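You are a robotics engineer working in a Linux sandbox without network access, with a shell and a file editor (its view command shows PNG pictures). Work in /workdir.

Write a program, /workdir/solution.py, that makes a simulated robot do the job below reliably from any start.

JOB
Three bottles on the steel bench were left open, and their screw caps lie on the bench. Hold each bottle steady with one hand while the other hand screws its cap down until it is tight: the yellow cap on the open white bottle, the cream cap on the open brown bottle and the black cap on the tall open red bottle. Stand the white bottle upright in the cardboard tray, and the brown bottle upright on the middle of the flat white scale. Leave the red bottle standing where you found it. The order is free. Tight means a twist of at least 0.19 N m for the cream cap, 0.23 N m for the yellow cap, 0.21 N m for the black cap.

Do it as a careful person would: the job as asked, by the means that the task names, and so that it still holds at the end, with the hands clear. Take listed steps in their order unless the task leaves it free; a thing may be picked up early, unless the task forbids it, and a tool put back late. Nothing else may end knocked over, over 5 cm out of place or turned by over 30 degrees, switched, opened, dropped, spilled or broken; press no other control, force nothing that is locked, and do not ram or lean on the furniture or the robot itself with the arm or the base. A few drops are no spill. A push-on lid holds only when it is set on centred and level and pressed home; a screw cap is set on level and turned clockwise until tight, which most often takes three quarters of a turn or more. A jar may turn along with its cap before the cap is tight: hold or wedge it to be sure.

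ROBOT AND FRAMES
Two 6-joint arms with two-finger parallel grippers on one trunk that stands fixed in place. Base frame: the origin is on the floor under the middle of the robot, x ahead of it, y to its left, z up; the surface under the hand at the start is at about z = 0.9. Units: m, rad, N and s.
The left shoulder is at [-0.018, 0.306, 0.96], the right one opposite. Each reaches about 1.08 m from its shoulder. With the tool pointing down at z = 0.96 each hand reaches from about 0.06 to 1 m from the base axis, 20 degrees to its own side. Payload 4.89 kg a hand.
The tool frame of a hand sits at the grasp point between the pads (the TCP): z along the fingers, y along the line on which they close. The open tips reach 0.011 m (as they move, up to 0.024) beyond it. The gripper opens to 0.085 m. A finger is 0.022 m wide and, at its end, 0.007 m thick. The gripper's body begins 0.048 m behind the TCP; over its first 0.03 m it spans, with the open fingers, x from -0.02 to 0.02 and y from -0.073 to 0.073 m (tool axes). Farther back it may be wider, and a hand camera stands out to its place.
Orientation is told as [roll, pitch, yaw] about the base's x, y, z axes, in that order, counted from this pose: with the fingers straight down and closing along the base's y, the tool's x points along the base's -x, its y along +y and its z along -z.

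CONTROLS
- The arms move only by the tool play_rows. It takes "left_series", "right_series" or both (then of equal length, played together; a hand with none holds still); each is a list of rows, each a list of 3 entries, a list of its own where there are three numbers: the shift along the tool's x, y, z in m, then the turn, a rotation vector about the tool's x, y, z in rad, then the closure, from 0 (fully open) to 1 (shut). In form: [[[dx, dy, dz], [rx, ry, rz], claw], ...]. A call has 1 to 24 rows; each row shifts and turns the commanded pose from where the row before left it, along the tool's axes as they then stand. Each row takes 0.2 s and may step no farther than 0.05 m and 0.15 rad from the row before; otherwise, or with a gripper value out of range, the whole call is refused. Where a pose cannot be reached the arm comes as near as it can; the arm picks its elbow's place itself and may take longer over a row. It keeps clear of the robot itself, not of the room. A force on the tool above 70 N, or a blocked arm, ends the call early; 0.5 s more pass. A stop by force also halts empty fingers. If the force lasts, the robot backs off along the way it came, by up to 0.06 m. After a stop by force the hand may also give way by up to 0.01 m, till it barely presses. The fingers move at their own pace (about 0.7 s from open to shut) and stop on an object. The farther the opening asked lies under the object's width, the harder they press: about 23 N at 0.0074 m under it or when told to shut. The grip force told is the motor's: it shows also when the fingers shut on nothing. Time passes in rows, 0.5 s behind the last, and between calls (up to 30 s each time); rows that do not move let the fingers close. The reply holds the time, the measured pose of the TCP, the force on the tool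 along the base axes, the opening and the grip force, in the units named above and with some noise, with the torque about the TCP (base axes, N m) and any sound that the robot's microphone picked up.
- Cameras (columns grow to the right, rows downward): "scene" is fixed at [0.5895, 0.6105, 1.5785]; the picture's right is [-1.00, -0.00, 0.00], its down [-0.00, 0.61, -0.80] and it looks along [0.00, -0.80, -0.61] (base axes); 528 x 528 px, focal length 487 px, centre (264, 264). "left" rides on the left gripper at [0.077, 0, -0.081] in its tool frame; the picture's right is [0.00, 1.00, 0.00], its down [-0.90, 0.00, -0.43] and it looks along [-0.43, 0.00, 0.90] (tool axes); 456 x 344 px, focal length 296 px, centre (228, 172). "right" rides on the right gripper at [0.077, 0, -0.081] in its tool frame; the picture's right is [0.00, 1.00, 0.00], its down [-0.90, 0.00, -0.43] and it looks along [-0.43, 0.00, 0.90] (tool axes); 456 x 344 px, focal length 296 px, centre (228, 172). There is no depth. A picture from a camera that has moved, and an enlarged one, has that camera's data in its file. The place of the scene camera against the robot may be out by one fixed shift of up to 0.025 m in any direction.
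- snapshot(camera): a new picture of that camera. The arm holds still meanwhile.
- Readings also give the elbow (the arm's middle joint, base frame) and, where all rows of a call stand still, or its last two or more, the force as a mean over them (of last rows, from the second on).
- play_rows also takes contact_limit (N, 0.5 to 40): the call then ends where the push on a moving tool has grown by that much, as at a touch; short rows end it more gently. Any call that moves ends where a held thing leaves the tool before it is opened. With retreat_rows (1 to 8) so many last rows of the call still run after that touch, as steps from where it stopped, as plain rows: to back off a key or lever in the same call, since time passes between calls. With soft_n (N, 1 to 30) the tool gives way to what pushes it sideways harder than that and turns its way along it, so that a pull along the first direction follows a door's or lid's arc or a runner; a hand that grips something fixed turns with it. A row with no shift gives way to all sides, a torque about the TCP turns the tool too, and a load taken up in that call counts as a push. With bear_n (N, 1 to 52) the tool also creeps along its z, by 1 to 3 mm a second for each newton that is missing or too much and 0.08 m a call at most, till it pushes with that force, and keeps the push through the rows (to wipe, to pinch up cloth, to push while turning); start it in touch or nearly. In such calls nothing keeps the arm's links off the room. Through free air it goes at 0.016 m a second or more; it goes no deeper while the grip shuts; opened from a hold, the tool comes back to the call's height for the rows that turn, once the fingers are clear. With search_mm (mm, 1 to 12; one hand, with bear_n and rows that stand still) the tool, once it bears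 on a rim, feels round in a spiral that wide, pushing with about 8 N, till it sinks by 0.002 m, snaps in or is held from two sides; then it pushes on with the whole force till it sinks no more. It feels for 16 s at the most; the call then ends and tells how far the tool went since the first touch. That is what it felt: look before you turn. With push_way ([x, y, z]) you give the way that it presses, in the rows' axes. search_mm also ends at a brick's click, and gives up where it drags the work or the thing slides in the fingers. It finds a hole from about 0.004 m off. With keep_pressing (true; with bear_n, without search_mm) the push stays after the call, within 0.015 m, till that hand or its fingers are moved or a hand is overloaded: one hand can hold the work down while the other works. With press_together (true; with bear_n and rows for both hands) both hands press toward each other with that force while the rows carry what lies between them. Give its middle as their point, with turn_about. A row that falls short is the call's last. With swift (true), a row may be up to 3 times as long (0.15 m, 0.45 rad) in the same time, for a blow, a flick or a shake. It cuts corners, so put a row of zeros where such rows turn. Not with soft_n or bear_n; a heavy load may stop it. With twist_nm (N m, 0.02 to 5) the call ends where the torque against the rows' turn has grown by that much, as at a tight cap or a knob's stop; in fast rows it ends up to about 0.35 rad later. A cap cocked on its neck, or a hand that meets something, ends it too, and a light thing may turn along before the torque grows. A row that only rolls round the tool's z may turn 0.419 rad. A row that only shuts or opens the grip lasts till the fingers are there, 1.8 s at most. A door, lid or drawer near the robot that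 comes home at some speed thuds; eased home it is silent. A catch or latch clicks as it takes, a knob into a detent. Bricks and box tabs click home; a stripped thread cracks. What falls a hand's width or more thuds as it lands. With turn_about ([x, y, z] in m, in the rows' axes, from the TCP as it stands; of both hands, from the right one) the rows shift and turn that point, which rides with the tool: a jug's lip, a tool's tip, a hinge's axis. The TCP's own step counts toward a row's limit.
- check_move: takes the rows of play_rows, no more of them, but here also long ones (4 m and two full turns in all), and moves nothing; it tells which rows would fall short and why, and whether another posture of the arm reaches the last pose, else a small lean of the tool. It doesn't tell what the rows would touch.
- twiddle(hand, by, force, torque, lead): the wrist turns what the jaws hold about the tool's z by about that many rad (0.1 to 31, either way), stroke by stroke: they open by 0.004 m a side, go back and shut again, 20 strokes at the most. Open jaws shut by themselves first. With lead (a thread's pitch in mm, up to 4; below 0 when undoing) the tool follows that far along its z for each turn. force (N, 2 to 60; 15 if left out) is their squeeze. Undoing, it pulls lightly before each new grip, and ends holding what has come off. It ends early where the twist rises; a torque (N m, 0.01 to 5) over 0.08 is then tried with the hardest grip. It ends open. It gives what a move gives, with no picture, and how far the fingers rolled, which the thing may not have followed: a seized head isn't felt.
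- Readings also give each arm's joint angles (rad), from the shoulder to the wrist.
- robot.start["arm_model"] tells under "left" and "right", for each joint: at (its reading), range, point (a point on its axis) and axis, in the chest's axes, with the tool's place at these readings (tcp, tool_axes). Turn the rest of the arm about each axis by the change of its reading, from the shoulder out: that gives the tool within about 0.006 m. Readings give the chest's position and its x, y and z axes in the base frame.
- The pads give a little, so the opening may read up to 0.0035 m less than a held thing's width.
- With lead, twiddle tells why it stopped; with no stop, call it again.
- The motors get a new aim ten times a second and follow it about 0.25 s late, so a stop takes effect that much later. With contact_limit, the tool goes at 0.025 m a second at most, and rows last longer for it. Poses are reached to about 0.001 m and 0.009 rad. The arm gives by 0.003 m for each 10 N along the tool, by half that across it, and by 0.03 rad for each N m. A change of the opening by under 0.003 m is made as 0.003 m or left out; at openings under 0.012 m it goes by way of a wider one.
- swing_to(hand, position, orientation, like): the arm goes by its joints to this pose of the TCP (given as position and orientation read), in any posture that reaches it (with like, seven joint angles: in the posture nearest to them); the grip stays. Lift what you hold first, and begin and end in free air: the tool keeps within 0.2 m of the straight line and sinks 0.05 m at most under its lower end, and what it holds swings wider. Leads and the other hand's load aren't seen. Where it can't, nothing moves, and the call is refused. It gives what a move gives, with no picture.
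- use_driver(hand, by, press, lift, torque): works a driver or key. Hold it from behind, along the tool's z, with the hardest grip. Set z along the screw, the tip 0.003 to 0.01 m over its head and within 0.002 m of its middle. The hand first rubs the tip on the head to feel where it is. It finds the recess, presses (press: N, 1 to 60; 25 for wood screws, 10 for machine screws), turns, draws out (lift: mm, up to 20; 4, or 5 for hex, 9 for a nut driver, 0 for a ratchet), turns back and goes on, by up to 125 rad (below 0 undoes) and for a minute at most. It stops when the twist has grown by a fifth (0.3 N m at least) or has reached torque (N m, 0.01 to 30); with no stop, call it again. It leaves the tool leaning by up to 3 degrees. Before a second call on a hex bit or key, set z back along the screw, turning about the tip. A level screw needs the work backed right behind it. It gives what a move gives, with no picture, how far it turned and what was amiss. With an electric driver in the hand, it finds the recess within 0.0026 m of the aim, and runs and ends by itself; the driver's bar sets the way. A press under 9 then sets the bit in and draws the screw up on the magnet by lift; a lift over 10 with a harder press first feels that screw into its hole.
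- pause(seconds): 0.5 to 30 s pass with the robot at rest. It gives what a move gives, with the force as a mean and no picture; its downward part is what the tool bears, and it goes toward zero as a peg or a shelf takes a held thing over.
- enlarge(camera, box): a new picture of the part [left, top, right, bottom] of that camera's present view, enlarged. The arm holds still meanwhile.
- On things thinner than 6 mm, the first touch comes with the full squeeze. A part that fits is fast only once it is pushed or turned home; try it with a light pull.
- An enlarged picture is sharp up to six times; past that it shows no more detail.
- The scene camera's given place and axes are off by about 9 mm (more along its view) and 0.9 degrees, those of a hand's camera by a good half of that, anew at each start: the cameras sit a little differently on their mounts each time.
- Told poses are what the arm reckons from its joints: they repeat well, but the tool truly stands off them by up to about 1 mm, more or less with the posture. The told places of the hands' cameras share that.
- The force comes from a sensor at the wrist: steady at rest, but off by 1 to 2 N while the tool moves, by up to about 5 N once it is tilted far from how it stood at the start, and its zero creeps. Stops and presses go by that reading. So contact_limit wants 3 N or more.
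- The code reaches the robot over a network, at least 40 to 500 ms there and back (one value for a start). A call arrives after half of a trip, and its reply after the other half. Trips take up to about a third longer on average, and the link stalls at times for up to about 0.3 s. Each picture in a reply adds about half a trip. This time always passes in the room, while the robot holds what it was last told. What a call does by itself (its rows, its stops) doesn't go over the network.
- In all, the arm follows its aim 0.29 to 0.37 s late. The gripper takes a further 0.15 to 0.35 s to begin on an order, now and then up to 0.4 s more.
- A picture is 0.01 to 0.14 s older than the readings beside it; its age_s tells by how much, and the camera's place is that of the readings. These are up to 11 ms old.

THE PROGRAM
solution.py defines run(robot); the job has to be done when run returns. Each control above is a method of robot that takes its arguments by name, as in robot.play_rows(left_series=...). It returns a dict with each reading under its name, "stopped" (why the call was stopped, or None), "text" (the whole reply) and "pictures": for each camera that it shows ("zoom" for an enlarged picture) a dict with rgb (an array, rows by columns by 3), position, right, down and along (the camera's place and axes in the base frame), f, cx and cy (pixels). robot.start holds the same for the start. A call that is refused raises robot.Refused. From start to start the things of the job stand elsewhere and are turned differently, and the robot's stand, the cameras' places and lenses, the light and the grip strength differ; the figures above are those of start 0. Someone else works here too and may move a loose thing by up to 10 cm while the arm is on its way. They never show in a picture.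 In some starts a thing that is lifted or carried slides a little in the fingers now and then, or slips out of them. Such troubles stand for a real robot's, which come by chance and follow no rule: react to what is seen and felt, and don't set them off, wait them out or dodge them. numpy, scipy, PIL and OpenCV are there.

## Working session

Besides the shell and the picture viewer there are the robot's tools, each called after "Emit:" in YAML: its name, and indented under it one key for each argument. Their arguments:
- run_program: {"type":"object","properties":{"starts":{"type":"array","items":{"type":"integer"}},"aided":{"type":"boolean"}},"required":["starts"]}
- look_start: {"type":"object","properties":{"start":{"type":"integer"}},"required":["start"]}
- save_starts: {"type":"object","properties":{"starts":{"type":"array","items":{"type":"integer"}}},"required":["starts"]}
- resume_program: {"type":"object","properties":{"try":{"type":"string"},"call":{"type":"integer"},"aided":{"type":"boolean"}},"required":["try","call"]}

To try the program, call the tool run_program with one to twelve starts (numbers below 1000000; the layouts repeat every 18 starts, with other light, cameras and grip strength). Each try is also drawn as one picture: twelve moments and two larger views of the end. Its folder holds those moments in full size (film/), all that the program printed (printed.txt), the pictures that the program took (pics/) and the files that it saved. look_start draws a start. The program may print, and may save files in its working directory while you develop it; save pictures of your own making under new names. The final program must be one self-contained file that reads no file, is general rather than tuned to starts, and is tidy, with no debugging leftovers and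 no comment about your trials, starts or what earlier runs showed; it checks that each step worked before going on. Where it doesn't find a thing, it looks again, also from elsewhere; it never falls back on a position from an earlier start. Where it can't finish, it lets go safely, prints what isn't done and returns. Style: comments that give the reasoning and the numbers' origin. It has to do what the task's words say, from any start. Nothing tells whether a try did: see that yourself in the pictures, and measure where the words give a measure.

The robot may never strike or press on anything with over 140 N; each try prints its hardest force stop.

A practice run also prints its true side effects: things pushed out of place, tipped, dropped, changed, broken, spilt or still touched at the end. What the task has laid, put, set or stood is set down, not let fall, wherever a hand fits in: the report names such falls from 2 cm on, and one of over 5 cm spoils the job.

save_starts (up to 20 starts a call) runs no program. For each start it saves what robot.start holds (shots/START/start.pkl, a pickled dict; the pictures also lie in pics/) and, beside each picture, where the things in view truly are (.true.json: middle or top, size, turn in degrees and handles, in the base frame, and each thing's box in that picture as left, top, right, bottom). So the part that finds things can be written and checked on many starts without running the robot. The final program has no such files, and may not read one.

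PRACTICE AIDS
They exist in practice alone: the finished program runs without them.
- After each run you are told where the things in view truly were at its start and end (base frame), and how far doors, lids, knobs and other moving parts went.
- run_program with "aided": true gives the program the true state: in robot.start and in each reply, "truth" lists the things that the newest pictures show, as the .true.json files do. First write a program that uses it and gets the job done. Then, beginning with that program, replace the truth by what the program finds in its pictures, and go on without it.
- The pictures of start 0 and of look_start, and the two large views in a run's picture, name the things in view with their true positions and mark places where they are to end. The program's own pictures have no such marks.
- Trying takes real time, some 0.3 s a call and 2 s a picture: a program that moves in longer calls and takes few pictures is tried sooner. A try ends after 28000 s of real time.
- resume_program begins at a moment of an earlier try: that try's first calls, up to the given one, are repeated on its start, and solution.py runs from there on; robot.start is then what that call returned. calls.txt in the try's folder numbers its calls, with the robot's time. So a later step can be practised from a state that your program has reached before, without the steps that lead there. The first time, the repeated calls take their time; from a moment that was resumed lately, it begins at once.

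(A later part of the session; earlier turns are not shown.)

```bash
cd /workdir && sed -n 420,800p solution.py
```

```text
            outer = np.ones(len(marks), bool)
            for other in hulls:
                if other is not hull and part is not top:
                    outer &= (pixels @ other.equations[:, :2].T + other.equations[:, 2]).max(1) > 0.3
            points.append(spots[outer])
            normals.append(np.arctan2(-sides[:, 0], sides[:, 1])[np.searchsorted(run, marks) - 1][outer])
        return np.vstack(points), np.concatenate(normals)

    def match(self, edges, points, normals, shifts):
        """For each shift of the points, the sum of the edges under them that run along the outline."""
        x, y, depth = (np.float32(self.axes @ (points - self.eye).T)[:, None]
                       + np.float32(self.axes @ shifts.T)[:, :, None])
        scale, centre = np.float32(self.focal) / np.maximum(depth, 0.01), np.float32(self.centre)
        under = cv2.remap(edges, centre[0] + x * scale, centre[1] + y * scale, cv2.INTER_LINEAR)
        return under.reshape(len(shifts), -1) @ np.float32(heading(2 * normals).T.ravel())

    def candidates(self, name, tilt, centre, reach, solids):
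        """Spots within reach of the centre where the thing's colour shows in its size, the best first."""
        colour, *discs = PATCHES[name]
        if tilt and name in BOTTLES:
            discs = [(34, 30)]  # the axis of a lying bottle is one radius up
        cell = 0.003 if name in CAPS else 0.006
        ticks = np.arange(-reach - 0.1, reach + 0.1, cell)
        grid = np.stack(np.meshgrid(centre[0] + ticks, centre[1] + ticks, [BENCH]), -1)[:, :, 0]
        score = 0
        for height, radius in np.array(discs) / 1000:
            # In a plan of the picture at the disc's height, the disc is round and of its true size.
            plan = self.read(self.colours[colour], grid + [0, 0, height])
            span = int(1.6 * radius / cell) + 1
            out = np.hypot(*np.mgrid[-span:span + 1, -span:span + 1]) * cell / radius
            inner, outer = out < 0.9, (out > 1.25) & (out < 1.6)
            score += cv2.filter2D(plan, -1, inner / inner.sum() - 0.5 * outer / outer.sum()) / len(discs)
        wanted = (score > 0.15) & (np.linalg.norm(grid[..., :2] - centre[:2], axis=2) <= reach)
        if name in CAPS and wanted.any():
            # Shadows and glare on the steel share the caps' colours, but lack their round rim.
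            rim = self.project(grid[wanted][:, None] + ring(*SHAPES[name][0][-1])[::3])
            runs = np.roll(rim, 1, 1) - np.roll(rim, -1, 1)
            normals = 2 * np.arctan2(-runs[..., 0], runs[..., 1])
            edges = np.vstack([cv2.remap(self.edges, rows.astype(np.float32), None, cv2.INTER_LINEAR)
                               for rows in np.array_split(rim, 1 + len(rim) // 30000)])  # remap's limit
            score[wanted] = (edges[..., 0] * np.cos(normals) + edges[..., 1] * np.sin(normals)).mean(1)
        score[~wanted] = 0
        peaks = (score == ndimage.maximum_filter(score, 9)) & (score > 0.1)
        spots = grid[peaks][np.argsort(-score[peaks])]
        return spots[self.shows(spots + [0, 0, discs[0][0] / 1000], solids), :2]

    def fit(self, name, parts, place, solids, reach, yaws):
        """Slide and turn the thing on the bench, from coarse to fine, until its outline matches best."""
        pixel = np.linalg.norm(placed(parts[-1], place).mean(0) - self.eye) / self.focal
        middle, best = parts[-1][-1, 2] / 2, UNSEEN
        for half, step, turns in ((max(reach, 6 * pixel), max(reach / 60, 1.5 * pixel), yaws - place[2]),
                                  (4 * pixel, 0.7 * pixel, np.radians(np.arange(-4, 5))),
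                                  (0.6 * pixel, 0.15 * pixel, np.radians((-0.5, 0, 0.5)))):
            ticks = np.arange(-round(half / step), round(half / step) + 1) * step
            shifts = np.stack(np.meshgrid(ticks, ticks, [0.0]), -1).reshape(-1, 3)
            sightings = []
            for turn in turns if name in NOT_ROUND or place[4] else [0.0]:
                turned = through(on_axis(place, middle), middle, place[2] + turn, place[4])
                points, normals = self.outline(parts, turned)
                seen = self.shows(points, solids)
                if seen.mean() < 0.3:
                    continue
                # A part of an outline matches by chance more easily, so the root marks it down.
                points, normals = points[seen], normals[seen]
                match = self.match(self.edges, points, normals, shifts) / (len(seen) * np.sqrt(seen.mean()))
                shift = shifts[match.argmax()]
                sightings.append(Sighting(turned + [*shift, 0, 0], match.max(), seen.mean(), points + shift, normals))
            best = best_of(sightings)
            if best is UNSEEN:
                return UNSEEN
            place = best.place
        return best if self.filled(name, place, solids) > 0.2 else UNSEEN

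    def filled(self, name, place, solids):
        """How much of the thing's colour there is where it would be. A lying bottle may show it at its foot only."""
        colour, *discs = PATCHES[name]
        shares = []
        for patch in [discs, [(10, 30), (25, 30)]] if place[4] and name in BOTTLES else [discs]:
            points = placed(np.vstack([ring(height, share * radius)[::4] for height, radius in patch
                                       for share in (0.3, 0.7)]), place)
            seen = self.shows(points, solids)
            shares.append(self.read(self.colours[colour], points[None])[0] @ seen / (seen.sum() + 1))
        return max(shares)

    def held_tilt(self, parts, pivot, height, yaw):
        """How far a bottle that was taken at this height has turned between the pads, which are at the pivot."""
        play = np.array([(*(side * heading(yaw + QUARTER) + fore * heading(yaw)), 0)
                         for side in (-0.001, 0, 0.001) for fore in (-0.002, 0, 0.002)])
        tilts = np.radians(np.arange(-40, 41, 2))
        scores = np.zeros(len(tilts))
        for (index, tilt), slid in itertools.product(enumerate(tilts), (0, 0.01, 0.02, 0.03, 0.04)):
            points, normals = self.outline(parts, through(pivot, height + slid, yaw, tilt))
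            seen = self.shows(points, [])
            if seen.any():
                match = self.match(self.edges, points[seen], normals[seen], play).max() / (seen.sum() + 10)
                scores[index] = max(scores[index], match)
        # Up to 6 degrees are harmless, and turning a bottle that hangs straight would tip it
        # over, so a larger tilt has to match clearly better.
        straight = scores[np.abs(tilts) < np.radians(7)].max()
        return tilts[scores.argmax()] if scores.max() > straight + 0.05 else 0.0

    def pad_offset(self, pose, axes, width, earlier):
        """The camera's shift on its mount, from where the open pads show in this and an earlier view.

        The pads stay put in both pictures while the bench behind them changes, so the sum of the
        two brings them out. The search goes 14 mm to each side and twice that along the view,
        about three times the error that the robot's description gives.
        """
        lines = np.array([[(x, side * (width / 2 + y), z) for x, y, z in line]
                          for line in PAD_EDGES / 1000 for side in (-1, 1)]) @ axes.T + pose[:3]
        points = np.linspace(lines[:, 0], lines[:, 1], 10)[1:-1].reshape(-1, 3)
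        runs = np.diff(self.project(lines), axis=1)[:, 0]
        normals = np.tile(np.arctan2(-runs[:, 0], runs[:, 1]), 8)
        offset, edges = np.zeros(3), self.edges + earlier.edges
        for count, step in ((24, 0.0006), (5, 0.00015)):
            ticks = np.arange(-count, count + 1) * step
            offsets = offset + np.stack(np.meshgrid(ticks, ticks, 2 * ticks), -1)
            match = np.array([self.match(edges, points, normals, -sheet.reshape(-1, 3) @ self.axes)
                              for sheet in offsets])
            offset = offsets.reshape(-1, 3)[match.argmax()]
        return offset


def turned_mount(looks, mount):
    """The camera's turn on its mount, and the thing's x and y, from two looks at it from opposite sides.

    A turn of the camera throws the two sightings apart in opposite ways, so it can be solved for.
    It is taken about the pads, since their place in the picture is already right.
    """
    pads = np.array([0, 0.029, 0.092])  # the middle of PAD_EDGES in the camera's axes
    marks = [view.project(sighting.points) for view, sighting in looks]

    def turned(guess):
        turn = np.append(guess[:2], 0)
        return np.append(pads - Rotation.from_rotvec(-turn).apply(pads - mount[:3]), turn)

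    def misfit(guess):
        errors = []
        for (view, sighting), pixels in zip(looks, marks):
            view.aim(turned(guess))
            off = view.project(sighting.points + [*(guess[2:] - sighting.place[:2]), 0]) - pixels
            errors.append((off * heading(sighting.normals).T).sum(1))
        return np.concatenate(errors)

    solved = optimize.least_squares(misfit, [0, 0, *looks[0][1].place[:2]], x_scale=0.01).x
    return turned(solved), solved[2:]


# ---------------------------------------------------------------------------------------------
# Moving the arms clear of everything
# ---------------------------------------------------------------------------------------------

class Setback(Exception):
    """A step did not work out, so the job has to look again and plan anew."""


def sample(path, step, turn):
    """Poses along straight legs through the path, at most step (m) and turn (rad) apart."""
    poses = [np.asarray(path[0], float)]
    for a, b in itertools.pairwise(np.asarray(path, float)):
        count = max(np.linalg.norm(b[:3] - a[:3]) / step, np.linalg.norm(b[3:] - a[3:]) / turn, 1)
        poses.extend(np.linspace(a, b, int(np.ceil(count)) + 1)[1:])
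    return np.array(poses)


NO_LOAD = np.zeros((0, 4))


class Hand:
    """One hand's latest readings, its camera's mount and what it holds."""

    def __init__(self, name, start):
        self.name = name
        self.linkage = Linkage(start["arm_model"][name], np.array(start["chest position"]))
        self.side = np.sign(self.linkage.base[1])
        self.claw = 0.0
        self.mount, self.calibrated = np.zeros(6), False
        self.read(start)
        self.take(None)

    def read(self, reply):
        position = np.array(reply[f"{self.name}_position"])
        self.axes = Rotation.from_euler("xyz", reply[f"{self.name}_orientation"]).as_matrix() @ FINGERS_DOWN
        _, y, z = self.axes.T
        # The yaw is kept within half a turn of the arm's plane, as the last joint's angle is, so
        # that a straight leg between two poses never runs through that joint's stop.
        pan = self.facing(position - self.linkage.tool * z)
        yaw = pan + wrap(np.arctan2(-y[0], y[1]) - pan)
        self.pose = np.array([*position, yaw, np.arctan2(z[:2] @ heading(yaw), -z[2])])
        self.width = reply[f"{self.name}_gripper_width"]
        self.twist = reply[f"{self.name}_moment"][2]

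    def take(self, name, load=NO_LOAD):
        """Note what the fingers have closed on. A thing that is only steadied is no load."""
        self.holds, self.load, self.taken_at = name, load, (self.pose, self.width)

    def still_holds(self):
        # Sliding along a bottle changes the opening by a tenth; on the neck it is half as wide.
        return self.holds is not None and abs(self.width / self.taken_at[1] - 1) < 0.15

    def check_hold(self):
        if self.holds and not self.still_holds():
            raise Setback(f"{TITLES[self.holds]} has left the fingers")

    def shape(self):
        return np.vstack([hand_balls(self.width), self.load])

    def balls(self):
        return self.linkage.balls(self.pose, self.shape())

    def facing(self, xy):
        """The yaw at which the hand, reaching for this spot, has its last joint in the middle."""
        return float(self.linkage.pan(xy[:2])[0])


class Rig:
    """Both arms, and the things on the bench that they have to keep clear of."""

    # Things are known to about 3 mm, so no plan comes nearer than TIGHTEST. A way that stays
    # ROOMY off everything is as good as any.
    TIGHTEST = 0.005
    ROOMY = 0.045

    def __init__(self, robot):
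        self.robot = robot
        self.hands = [Hand(name, robot.start) for name in ("left", "right")]
        self.places = {}
        self.turned = {}  # for each bottle whose cap is on, how far that has been turned
        self.fence = []

    def other(self, hand):
        return self.hands[1 - self.hands.index(hand)]

    def call(self, control, **options):
        try:
            reply = getattr(self.robot, control)(**options)
        except self.robot.Refused as refusal:
            raise Setback(f"{control} was refused: {refusal}") from refusal
        if "left_position" in reply:
            for hand in self.hands:
                hand.read(reply)
        return reply

    def play(self, hand, rows, **options):
        """Play any number of rows, 24 a call; tell why they were stopped, if they were."""
        for first in range(0, len(rows), 24):
            reply = self.call("play_rows", **{f"{hand.name}_series": rows[first:first + 24]}, **options)
            if reply["stopped"]:
                return reply["stopped"]
        return None

    @staticmethod
    def rows(hand, poses):
        axes = frames(poses)
        axes[0] = hand.axes  # so that the first row also takes out any sideways tilt
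        return [[(a.T @ (q[:3] - p[:3])).tolist(), Rotation.from_matrix(a.T @ b).as_rotvec().tolist(), hand.claw]
                for p, q, a, b in zip(poses, poses[1:], axes, axes[1:])]

    def reaches(self, hand, path):
        """Ask the robot whether it can follow the path, thinned out to the 24 rows of one call."""
        step = 0.1
        while len(poses := sample([hand.pose, *path], step, 3 * step)) > 25:
            step *= 1.2
        reply = self.call("check_move", **{f"{hand.name}_series": self.rows(hand, poses)})
        return "fall short" not in reply["text"]

    def move(self, hand, *path, step=0.04, turn=0.14, **options):
        """Follow the path in rows just under the limits. With no stop asked for, the hand has to arrive."""
        poses = sample([hand.pose, *path], step, turn)
        stopped = self.play(hand, self.rows(hand, poses), **options)
        miss = np.abs(hand.pose - poses[-1])
        if not options and (miss[:3].max() > 0.006 or miss[3:].max() > 0.05):  # six times the arm's own error
            hand.check_hold()
            raise Setback(f"the {hand.name} hand fell short" + (f" ({stopped})" if stopped else ""))
        return stopped

    def settle(self, hand, pose):
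        """One move ends about 1 mm and 0.01 rad off; where that matters, go again."""
        for _ in range(3):
            self.move(hand, pose, step=0.02)
            if np.linalg.norm((hand.pose - pose) * (1, 1, 1, 0, 0.1)) < 0.0007:
                break

    def jaws(self, hand, width):
        hand.claw = float(np.clip(1 - width / OPEN, 0, 1))
        self.play(hand, [[[0, 0, 0], [0, 0, 0], hand.claw]])

    def shut_on(self, hand, name, width):
        """Shut the fingers and check by the opening that they have the thing. The pads give up to 3.5 mm."""
        self.jaws(hand, 0)
        if abs(hand.width - width) > (0.003 if name in CAPS else 0.006):
            raise Setback(f"the fingers did not close on {TITLES[name]}")

    def on_bench(self):
        """All things but those that a hand carries and the caps that are on."""
        taken = [hand.holds for hand in self.hands if hand.load.size] + [BOTTLES[name].cap for name in self.turned]
        return [name for name in (*BOTTLES, "tray", "scale", *CAPS) if name not in taken]

    def solids(self, ignore=()):
        return [solid for name in self.on_bench() if name in self.places and name not in ignore
                for solid in prisms(name, self.places[name])]

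    def fence_in(self):
        """Wall off what stands around the job's things and isn't looked for.

        Equipment and the wall begin right behind the tray and the scale, and there is a shelf to
        one side and a charger to the other. Blocks 2 m wide and high keep the arms from going more
        than 9 cm past the farthest thing's middle, or 27 and 35 cm past the outer ones, except
        over the front of the bench. The back one only ever gives way.
        """
        xy = np.array([place[:2] for place in self.places.values()])
        (near, right), (far, left) = xy.min(0), xy.max(0)
        blocks = [(x, y, 0.0, 1.0, 1.0, 0.0, 2.0) for x, y in (
            (far + 1.09, 0.0), (near + 1.13, left + 1.27), (near + 1.13, right - 1.35))]
        self.fence = [max(blocks[0], self.fence[0]), *self.fence[1:]] if self.fence else blocks

    def room(self, hand, poses, shape=None, ignore=(), partner=None):
        """For each pose, the least gap in m to the things, the bench, the other arm and the arm's own limits.

        shape is the hand's balls and partner the other arm's, where they are not to be taken as
        they are now; an empty partner leaves that arm out.
        """
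        shape = hand.shape() if shape is None else shape
        partner = self.other(hand).balls() if partner is None else partner
        poses, linkage = np.asarray(poses, float), hand.linkage
        centres, radii, slack = linkage.balls(poses.reshape(-1, 5), shape)
        gaps = distance(centres, self.solids(ignore) + self.fence) - radii
        # Finger ends and loads may come down to the bench. Its height is known exactly, so a gap
        # to it is worth 12 mm more than one to a thing.
        gaps[:, :linkage.BULKY] = np.minimum(gaps, centres[..., 2] - radii - BENCH + 0.012)[:, :linkage.BULKY]
        if partner:
            for ball, radius in zip(partner[0][0], partner[1]):
                gaps = np.minimum(gaps, cdist(centres.reshape(-1, 3), [ball]).reshape(gaps.shape) - radii - radius)
        # The robot itself stops where the camera comes within about 2 cm of the forearm.
        forearm, body = linkage.FOREARM, slice(linkage.ARM, linkage.BULKY)
        own = np.linalg.norm(centres[:, forearm, None] - centres[:, None, body], axis=-1)
        own = (own - radii[forearm, None] - radii[body]).min((1, 2))
        return np.minimum.reduce([gaps.min(1), 2 * slack, 3 * (own - 0.021)]).reshape(poses.shape[:-1])

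    def cost(self, hand, path, **options):
        """A path's length, weighed up to 40 times where it is tight. One that starts too tight may only ease."""
        poses = sample(path, 0.025, 0.15)
        room = self.room(hand, poses, **options)
        if room.min() < min(self.TIGHTEST, room[0] - 0.001):
            return np.inf
        steps = np.linalg.norm(np.diff(poses, axis=0) * (1, 1, 1, 0.15, 0.15), axis=1)
        return float(steps @ (1 + 40 * np.maximum(0, 1 - room[1:] / self.ROOMY) ** 2))

    def way(self, hand, goal, then=()):
        """The best path to the goal: straight, or over the bottles' tops and drawn in toward the shoulder."""
        start = hand.pose
        paths = [[start, goal]]
        for high, inward in itertools.product((0.0, 1.17, 1.23, 1.29, 1.36), (0.0, 0.15, 0.3)):
            first, last = start.copy(), goal.copy()
            first[2] = last[2] = max(high, start[2], goal[2])
            ends = [np.append(p[:2] + inward * (hand.linkage.base[:2] - p[:2]), p[2:]) for p in (first, last)]
            middle = (ends[0] + ends[1]) / 2
            paths += [[start, *ends, goal], [start, first, middle, last, goal],
                      [start, first, ends[1], goal], [start, ends[0], last, goal]]
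        costs = np.array([self.cost(hand, path) for path in paths])
        for index in np.unique(costs.round(3), return_index=True)[1][:5]:
            if costs[index] < np.inf and self.reaches(hand, [*paths[index][1:], *then]):
                return paths[index][1:]
        return None

    def travel(self, hand, goal):
        path = self.way(hand, goal)
        if path is None:
            raise Setback(f"the {hand.name} hand has no clear way")
        self.move(hand, *path)

    def park(self, hand):
        """Put the hand high up on its own side, out of the other arm's way."""
        rest = np.array([0.38, hand.side * 0.42, 1.3, 0.0, 0.0])
        if np.abs(hand.pose - rest).max() > 0.02:
            self.travel(hand, rest)


# ---------------------------------------------------------------------------------------------
# Keeping track of where things are
# ---------------------------------------------------------------------------------------------
```

```bash
cd /workdir && sed -n 800,1230p solution.py
```

```text
# ---------------------------------------------------------------------------------------------

# The match from which a sighting counts: between what the thing's own outline and what clutter
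# scores in a picture from above. It is lower for the dark things, as the bench is dark too.
SURE = {"white": 0.45, "brown": 0.36, "red": 0.45, "tray": 0.47, "scale": 0.47,
        "yellow": 0.5, "cream": 0.48, "black": 0.4}
FAINT = 0.72  # this share of it is enough to confirm a thing where it is expected
MOVED = 0.025  # two views differ by up to 1 cm, so a shift this large means that the thing was moved
WORKPLACE, WORKPLACE_RADIUS = np.array([0.72, 0.0]), 0.62  # all of the bench that the hands reach
# Where the left hand looks over the bench from (x, y, yaw, lean), 44 cm up; mirrored for the
# right one. The later ones see what the bottles hide from the first.
VANTAGES = ((0.58, 0.22, -0.12, 0.0), (0.36, 0.22, 0.0, 0.0), (0.5, 0.02, -0.6, 0.15),
            (0.45, 0.38, -0.5, 0.3), (0.45, 0.3, 0.4, 0.1))
HOVER = 0.075  # the TCP's height over a bottle's mouth from which the camera sees it past a held cap
# The tilts at which a fallen thing comes to lie: flat, or with its shoulder on the tray's rim.
LYING = {name: (QUARTER,) for name in CAPS} | {"white": (QUARTER, 1.3), "brown": (QUARTER,), "red": ()}


def mouth(name, place):
    return on_axis(place, BOTTLES[name].height)


class Eyes(Rig):
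    """Looks with the hand cameras and keeps the places up to date."""

    def __init__(self, robot):
        super().__init__(robot)
        self.unseen = set()  # what the last survey missed
        self.upset = set()  # what may have fallen over in a setback
        self.vouched = None  # what a close look has just missed, though it is in place seen from above

    def view(self, hand, picture=None):
        picture = picture or self.call("snapshot", camera=hand.name)["pictures"][hand.name]
        arms = []
        for arm in self.hands:  # a held cap hides things, whereas a held bottle is there to be seen
            centres, radii, _ = arm.linkage.balls(arm.pose, arm.shape() if arm.holds in CAPS else hand_balls(arm.width))
            arms.append(np.column_stack([centres[0], radii]))
        return View(picture, hand.mount, np.vstack(arms))

    def sight(self, poses, point, ignore):
        """For each pose, by how much the camera's line of sight to the point clears the other things."""
        eyes = poses[:, :3] + frames(poses) @ CAMERA
        return distance(np.linspace(eyes, np.broadcast_to(point, eyes.shape), 8), self.solids(ignore)).min(0)

    def resting(self, name, xy, yaw=0.0, tilt=0.0):
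        """The place of a thing that has its middle over this spot, on whatever is there."""
        if name not in LOOSE:
            return np.array([*xy[:2], yaw, 0.0, 0.0])
        thing = LOOSE[name]
        floor = max((height for base, height in (("tray", TRAY_FLOOR), ("scale", SCALE_TOP))
                     if base in self.places and outside(base, self.places[base], xy[:2]) < 0), default=0.0)
        foot = xy[:2] - thing.height / 2 * np.sin(tilt) * heading(yaw)
        raised = 0.75 * thing.height * max(0.0, -np.cos(tilt))  # a bottle that lies head down rests on its shoulder
        return np.array([*foot, yaw, floor + thing.radius * abs(np.sin(tilt)) + raised, tilt])

    def fit(self, view, name, xy, reach, yaws, tilt):
        place, solids = self.resting(name, xy, yaws.mean(), tilt), self.solids([name])
        sighting = view.fit(name, convex_parts(name, name in self.turned), place, solids, reach, yaws)
        # Straight edges elsewhere can pass for a lying thing, but it can't lie inside something else.
        if tilt and distance(on_axis(sighting.place, LOOSE[name].height / 2), solids + self.fence) < 0:
            return UNSEEN
        return sighting

    def refit(self, view, name):
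        """The best sighting within 12 mm and 8 degrees of the known place. A lying bottle may be propped up."""
        place, turns = self.places[name], np.radians((-8, -4, 0, 4, 8))
        xy = on_axis(place, LOOSE[name].height / 2) if name in LOOSE else place
        tilts = place[4] + turns if place[4] and name in BOTTLES else place[4:]
        return best_of(self.fit(view, name, xy, 0.012, place[2] + turns, tilt) for tilt in tilts)

    def find(self, view, name, centre, reach):
        """The best sighting within reach of the centre; of an upset thing also lying near its last place."""
        # With each tilt goes how far the colour can mislead: a cap's rim pins it down, whereas a
        # bottle may cover the middle of its goal, and a lying one shows its colour at either end.
        searches = [(0.0, centre, reach, 0.0 if name in CAPS else 0.04 if name in BOTTLES else 0.075)]
        if name in self.upset and name in self.places:
            searches += [(tilt, self.places[name], 0.3, 0.012 if name in CAPS else 0.09) for tilt in LYING[name]]
        return best_of(self.fit(view, name, xy, leeway, np.radians(np.arange(-86.25, 270 if tilt else 90, 7.5)), tilt)
                       for tilt, centre, reach, leeway in searches
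                       for xy in view.candidates(name, tilt, centre, reach, self.solids([name]))[:4])

    def go_to_look(self, hand, pose):
        try:
            self.travel(hand, pose)
        except Setback:
            self.park(self.other(hand))
            self.travel(hand, pose)

    def view_from(self, hand, vantage):
        x, y, yaw, lean = vantage
        with contextlib.suppress(Setback):
            self.go_to_look(hand, np.array([x, hand.side * y, 1.34, hand.side * yaw, lean]))
        return self.view(hand)

    def first_views(self):
        """The start's pictures and one more for each hand, with the cameras' shifts taken out."""
        views = [self.view(hand, self.robot.start["pictures"][hand.name]) for hand in self.hands]
        for hand, earlier in zip(self.hands, views[:]):
            views.append(self.view_from(hand, VANTAGES[0]))
            hand.mount[:3] = views[-1].pad_offset(hand.pose, hand.axes, hand.width, earlier)
            for view in (earlier, views[-1]):
                view.aim(hand.mount)
        return views

    def survey(self, views=None):
        """Look for everything afresh, from one vantage after another until nothing is missing."""
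        best = {}
        for vantage in VANTAGES:
            views = views or [self.view_from(hand, vantage) for hand in self.hands]
            for name, view in itertools.product(self.on_bench(), views):
                sighting = self.find(view, name, WORKPLACE, WORKPLACE_RADIUS)
                if name in self.places:  # a thing that is partly covered is easier to confirm than to find
                    sighting = best_of([sighting, self.refit(view, name)])
                if sighting.match > best.get(name, SURE[name]):
                    best[name], self.places[name] = sighting.match, sighting.place
            self.unseen, views = set(self.on_bench()) - set(best), None
            if not self.unseen:
                break
        if self.places:
            self.fence_in()

    def locate(self, view, name, enough):
        """Refit a thing; if that matches less than enough, search as far as someone may have moved it."""
        place, sighting = self.places[name], self.refit(view, name)
        if sighting.match >= enough:
            return sighting
        rival = self.find(view, name, place, 0.13)
        # Among the many places searched, clutter may outdo a dim thing by a little. So a rival
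        # has to be better by a margin, which is in full from 4 cm off.
        return rival if rival.match > sighting.match + min(0.12, 3 * apart(rival.place, place)) else sighting

    def notice(self, view, targets):
        """Update the targets' places, and any other's that has plainly moved; tell the largest shift."""
        # A level view tells depth too poorly for a search; it can only confirm.
        from_above = view.axes[2, 2] < -0.4
        farthest = 0.0
        for name in sorted(self.places.keys() & self.on_bench() if from_above else targets, key=list(SURE).index):
            enough = SURE[name] * (1 if name in targets else FAINT) if from_above else 0.0
            sighting = self.locate(view, name, enough)
            shift = apart(sighting.place, self.places[name])
            if name in targets and sighting.match < SURE[name] * (FAINT if shift < MOVED else 1):
                raise Setback(f"{TITLES[name]} is not where it was")
            if name in targets or (shift > MOVED and sighting.match > 1.15 * SURE[name] and sighting.seen > 0.7):
                self.places[name], farthest = sighting.place, max(farthest, shift)
                self.unseen.discard(name)
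        self.fence_in()
        return farthest

    def look(self, hand, *targets):
        return self.notice(self.view(hand), targets)

    def watch(self, *targets):
        """Go and look at things from high up, and again from elsewhere if they are hidden or have moved."""
        hands = sorted(self.hands, key=lambda hand: apart(self.places[targets[0]], hand.linkage.base))
        for aside, hand in itertools.product((0.0, 0.5, -0.5), hands):
            # The hand stays 15 cm short, or within its easy reach of 62 cm, and leans so that the
            # camera, which is 7 cm behind it, 50 cm up and looks 0.45 rad ahead, aims at the thing.
            xy = self.places[targets[0]][:2]
            way = xy - hand.linkage.base[:2]
            bearing, off = np.arctan2(way[1], way[0]) + aside, max(0.15, np.linalg.norm(way) - 0.62)
            lean = max(0.0, np.arctan2(off + 0.07, 0.5) - 0.45)
            with contextlib.suppress(Setback):
                self.go_to_look(hand, np.array([*(xy - off * heading(bearing)), 1.33, bearing, lean]))
                if self.look(hand, *targets) < MOVED:
                    return
        raise Setback(f"{' and '.join(TITLES[name] for name in targets)} cannot be made out")

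    def confirm(self, hand, name, within):
        """Is the thing that the hand has come up to within this of where it was thought to be?

        One that isn't made out has been moved, or doesn't stand out from this side. Straight up is
        clear of it either way, and a look from above tells which. If it is still in place, that
        look will do when the hand comes again.
        """
        before, vouched, self.vouched = self.places[name], self.vouched == name, None
        with contextlib.suppress(Setback):
            return self.look(hand, name) < within
        if not vouched:
            self.move(hand, shifted(hand.pose, up=0.15))
            self.watch(name)
            self.vouched = name if apart(before, self.places[name]) < 0.01 else None
        return vouched

    def hovering(self, hand, name, turns):
        """Poses over a bottle's mouth at these turns of the hand, and the room and sight that each has."""
        top = mouth(name, self.places[name])
        poses = np.array([[*top[:2], top[2] + HOVER, hand.facing(top) + turn, 0] for turn in turns])
        return poses, np.minimum(self.room(hand, poses), self.sight(poses, top, [name])).clip(max=0.03)

    def calibrate(self, hand, name):
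        """Once for each hand, look at a bottle from opposite sides to learn how the camera is turned.

        A cap has only about 2 mm of play over a neck, which half a degree would use up.
        """
        for _ in range(0 if hand.calibrated else 3):
            turns = np.linspace(-1.0, 1.0, 9)
            sides = [self.hovering(hand, name, turns + side * QUARTER) for side in (-1, 1)]
            index = (np.minimum(sides[0][1], sides[1][1]) - 0.003 * np.abs(turns)).argmax()
            looks = []
            for poses, _ in sides:
                self.travel(hand, poses[index])
                view = self.view(hand)
                if self.notice(view, [name]) > 0.014:  # more than a turned camera can explain
                    break
                looks.append((view, self.refit(view, name)))
            if len(looks) == 2 and all(sighting.match for _, sighting in looks):
                hand.mount, self.places[name][:2] = turned_mount(looks, hand.mount)
                hand.calibrated = True
                return


# ---------------------------------------------------------------------------------------------
# Taking things up and putting them down
# ---------------------------------------------------------------------------------------------

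# The fingers' middle line crosses the thing's axis at height over its foot, depth beyond the TCP.
# lean is the hand's while the thing stands upright, and width the thing's between the pads.
Grip = namedtuple("Grip", "height depth lean width")
# How far a bottle can slide down in a grip by its body before its shoulder leaves the pads, and
# in a grip by its top before the cap does.
BODY_SLIDE, TOP_SLIDE = 0.045, 0.018


def pinch(height, lean, width):
    """A grip with the finger ends, which then reach 5 mm past the axis; their corner dips as they lean."""
    return Grip(height + 0.01 * abs(np.sin(lean)), 0.0185, lean, width)


def cap_grip(cap, lean=0.0):
    """The tips stay 4 mm off the bench, and so clear of the bottle's shoulder when the cap is down."""
    return pinch(0.009, lean, 2 * CAPS[cap].radius)


def grip_pose(grip, place, yaw):
    return withdrawn(np.array([*on_axis(place, grip.height), yaw, grip.lean - place[4]]), grip.depth)


def opening(width):
    """1 cm to spare on each side, so that the open fingers take no more room than they need."""
    return min(OPEN, width + 0.02)


def stand_off(pose):
    """Where a hand is clear of what it takes at this pose: level behind a bottle, else up along the fingers."""
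    return shifted(pose, up=0.01, back=0.075) if pose[4] > 0.8 else withdrawn(pose, 0.06)


class Handling(Eyes):
    """Picks up caps, sets things down and stands up what has fallen over."""

    def __init__(self, robot):
        super().__init__(robot)
        self.origins = {}  # where each thing was first lifted from
        self.unsettled = set()  # what has been lifted and not been set down since
        self.upturned = set()  # caps that seem to lie on their heads

    def lift_hold(self, hand, name, width):
        self.shut_on(hand, name, width)
        self.origins.setdefault(name, self.places[name])
        self.unsettled.add(name)
        hand.take(name, load_balls(name, self.places[name], hand.pose))

    def reach_down(self, hand, name, pose):
        """Come down on a low thing by feel, in case a finger lands on it or on something beside it."""
        self.settle(hand, withdrawn(pose, 0.035))
        if self.move(hand, pose, step=0.005, contact_limit=8):
            raise Setback(f"the fingers met something beside {TITLES[name]}")

    def let_go(self, hand):
        hand.take(None)
        self.jaws(hand, opening(hand.width))
        self.move(hand, stand_off(hand.pose), step=0.02)

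    def plumb(self, hand, grip):
        """A bottle that has turned in the fingers would topple when let go: right it as far as there is room."""
        name, pivot = hand.holds, withdrawn(hand.pose, -grip.depth)
        tilt = self.view(hand).held_tilt(convex_parts(name, name in self.turned), pivot[:3], grip.height, pivot[3])
        for share in (1.0, 0.8, 0.6, 0.4) if tilt else ():
            pose = withdrawn(pivot + [0, 0, 0.01, 0, share * tilt], grip.depth)
            low = shifted(pose, up=-0.04)
            room = self.room(hand, [pose, low, stand_off(low)], hand_balls(opening(grip.width)), [name])
            if room.min() > self.TIGHTEST and self.reaches(hand, [pose, low]):
                self.move(hand, pose, turn=0.1)
                return

    def set_down(self, hand, grip, place):
        """Lower what the hand holds over this place until it touches, and only then let go."""
        name, height = hand.holds, grip_pose(grip, place, 0.0)[2]
        if name in BOTTLES and not place[4]:
            self.plumb(hand, grip)
        # Feel on past the scale's height, in case that is gone. A touch that comes earlier than a
        # slide in the fingers can explain is on something else, such as the tray's rim.
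        low = shifted(hand.pose, up=height - SCALE_TOP - 0.006 - hand.pose[2])
        if not self.move(hand, low, step=0.004, contact_limit=5) or hand.pose[2] > height + BODY_SLIDE:
            raise Setback(f"{TITLES[name]} did not come down where it should")
        self.places[name] = place
        self.unsettled.discard(name)
        self.let_go(hand)

    def grip_room(self, hand, name, grip, place, yaws):
        """The poses for a grip at these yaws, and the room that the open hand has on its way in to each."""
        poses = np.array([grip_pose(grip, place, yaw) for yaw in yaws])
        ways = np.array([np.linspace(pose, stand_off(pose), 3) for pose in poses])
        return poses, self.room(hand, ways, hand_balls(opening(grip.width)), [name], ()).min(1)

    def free_spot(self, name, room_at):
        """The nearest spot to the thing's origin where room_at gives 2 cm, or None.

        Only the bench between the job's things is known to be bare, and to be there at all.
        """
        hull = ConvexHull([place[:2] for place in self.places.values()]).equations
        origin = self.origins.get(name, self.places[name])[:2]
        for reach in (0.0, 0.04, 0.06, 0.08, 0.11, 0.14, 0.18):
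            spots = [xy for xy in origin + reach * heading(np.arange(16 if reach else 1) * np.pi / 8).T
                     if (hull[:, :2] @ xy + hull[:, 2]).max() < 0.035 and not self.resting(name, xy)[3]]
            rooms = [room_at(xy) for xy in spots]
            if max(rooms, default=0.0) > 0.02:
                return spots[np.argmax(rooms)]
        return None

    def cap_pose(self, hand, cap, place, lean):
        """The pose for taking a cap that has the most room and sight of it, and that room."""
        grip, yaws = cap_grip(cap, lean), hand.facing(place) + np.radians(np.arange(-150, 151, 10))
        poses = np.array([grip_pose(grip, place, yaw) for yaw in yaws])
        ways = np.array([[withdrawn(pose, by) for by in (0, 0.03, 0.06, 0.09, 0.15)] for pose in poses])
        room = np.minimum(self.room(hand, ways, hand_balls(opening(grip.width)), [cap]).min(1),
                          self.sight(ways[:, 2], on_axis(place, CAPS[cap].height), [cap]))
        best = (room.clip(max=0.03) - 0.002 * np.abs(yaws)).argmax()
        return poses[best], room[best]

    def pick_cap(self, hand, cap):
        """Take a cap from straight above if there is room, else leaning away from what is in the way."""
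        leans = np.radians((0, 20, 30, 40))
        for _ in range(5):
            self.stand_up(cap)
            self.park(self.other(hand))
            poses, rooms = zip(*(self.cap_pose(hand, cap, self.places[cap], lean) for lean in leans))
            best = 0 if rooms[0] >= 0.012 else np.minimum(rooms, 0.02).argmax()
            if rooms[best] < self.TIGHTEST:
                raise Setback(f"there is no room to take {TITLES[cap]}")
            grip = cap_grip(cap, leans[best])
            self.jaws(hand, opening(grip.width))
            self.travel(hand, stand_off(poses[best]))
            if self.confirm(hand, cap, 0.005):
                self.reach_down(hand, cap, grip_pose(grip, self.places[cap], poses[best][3]))
                self.lift_hold(hand, cap, grip.width)
                return grip
        raise Setback(f"{TITLES[cap]} is not seen twice in one place")

    def put_cap(self, hand):
        """Put a cap down where it can be taken again from straight above."""
        cap, lean = hand.holds, hand.taken_at[0][4]
        xy = self.free_spot(cap, lambda xy: self.cap_pose(hand, cap, self.resting(cap, xy), 0.0)[1])
        if xy is None:
            raise Setback(f"there is no free spot for {TITLES[cap]}")
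        place = self.resting(cap, xy)
        self.travel(hand, shifted(self.cap_pose(hand, cap, place, lean)[0], up=0.015))
        self.set_down(hand, cap_grip(cap, lean), place)

    def fetch_cap(self, hand, cap):
        """End with the cap held in line with the tool, since the wrist is to turn it about that axis."""
        for _ in range(3):
            grip = self.pick_cap(hand, cap)
            self.move(hand, shifted(hand.pose, up=0.012 if grip.lean else 0.05), step=0.02)
            hand.check_hold()
            if not grip.lean:
                return
            self.put_cap(hand)
        raise Setback(f"{TITLES[cap]} cannot be taken from straight above")

    def turning_grips(self, name):
        """Grips for turning a thing over, each with the tilt that it is to be put down at, the best first.

        A hand that leans back over a lying thing and swings forward by a quarter turn stands it
        up. Where it can't reach for that, it first lays the thing down nearer and pointing away.
        """
        if name in BOTTLES:
            # At its middle a bottle doesn't pivot by its weight; 8 mm keep the hand's body off it.
            # At more than 70 degrees of lean the wrist would come down on the bench.
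            grip, standing = Grip(0.09, 0.008, 0.0, 0.067), (62, 70)
        else:
            grip, standing = cap_grip(name, np.pi / 4), (45,)
        if not self.places[name][4]:  # a cap on its head is laid on its side first
            return [(grip._replace(lean=-np.pi / 4), -QUARTER)]
        return ([(grip._replace(lean=np.radians(lean)), 0.0) for lean in standing]
                + [(grip._replace(lean=np.radians(lean)), QUARTER) for lean in (90, 120, 60)])

    def turning_room(self, hand, name, grip, tilt, load, xy):
        """The room for putting a thing down on this spot, and for standing it up from there if it is to lie."""
        yaw = hand.facing(xy)
        end = grip_pose(grip, self.resting(name, xy, yaw, tilt), yaw)
        poses = [end, stand_off(end), shifted(end, up=0.05)]
        if tilt > 0:
            poses.append(grip_pose(self.turning_grips(name)[0][0], self.resting(name, xy, yaw, tilt), yaw))
        return self.room(hand, poses, np.vstack([hand_balls(opening(grip.width)), load]), [name], ()).min()

    def plan_turn(self, name):
        place = self.places[name]
        hands = sorted(self.hands, key=lambda hand: apart(place, hand.linkage.base))
        for (grip, tilt), hand in itertools.product(self.turning_grips(name), hands):
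            facing = hand.facing(place)
            yaws = facing + (wrap(place[2:3] - facing) if place[4] else np.radians((0, -40, 40, -80, 80)))
            starts, room = self.grip_room(hand, name, grip, place, yaws)
            start = starts[room.clip(max=0.03).argmax()]
            if room.max() > self.TIGHTEST:
                load = load_balls(name, place, start)
                xy = self.free_spot(name, functools.partial(self.turning_room, hand, name, grip, tilt, load))
                if xy is not None:
                    return hand, grip, start, xy, tilt
        raise Setback(f"{TITLES[name]} has fallen over where it cannot be stood up")

    def stand_up(self, name):
        """Stand a thing up if it lies on its side or its head."""
        for _ in range(10):
            before = self.places[name]
            if not before[4] and name not in self.upturned:
                return
            hand, grip, start, xy, tilt = self.plan_turn(name)
            self.park(self.other(hand))
            self.jaws(hand, opening(grip.width))
            clear = max(0.06, LOOSE[name].height / 2)  # enough to see all of it, and to swing it upright
            self.travel(hand, withdrawn(start, clear))
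            if not self.confirm(hand, name, 0.006):
                continue
            place = self.places[name]
            self.reach_down(hand, name, grip_pose(grip, place, start[3] + wrap(place[2] - before[2])))
            self.lift_hold(hand, name, grip.width)
            self.move(hand, shifted(hand.pose, up=clear), step=0.02)
            yaw = hand.facing(xy)
            place = self.resting(name, xy, yaw, tilt)
            self.travel(hand, shifted(grip_pose(grip, place, yaw), up=BODY_SLIDE))
```

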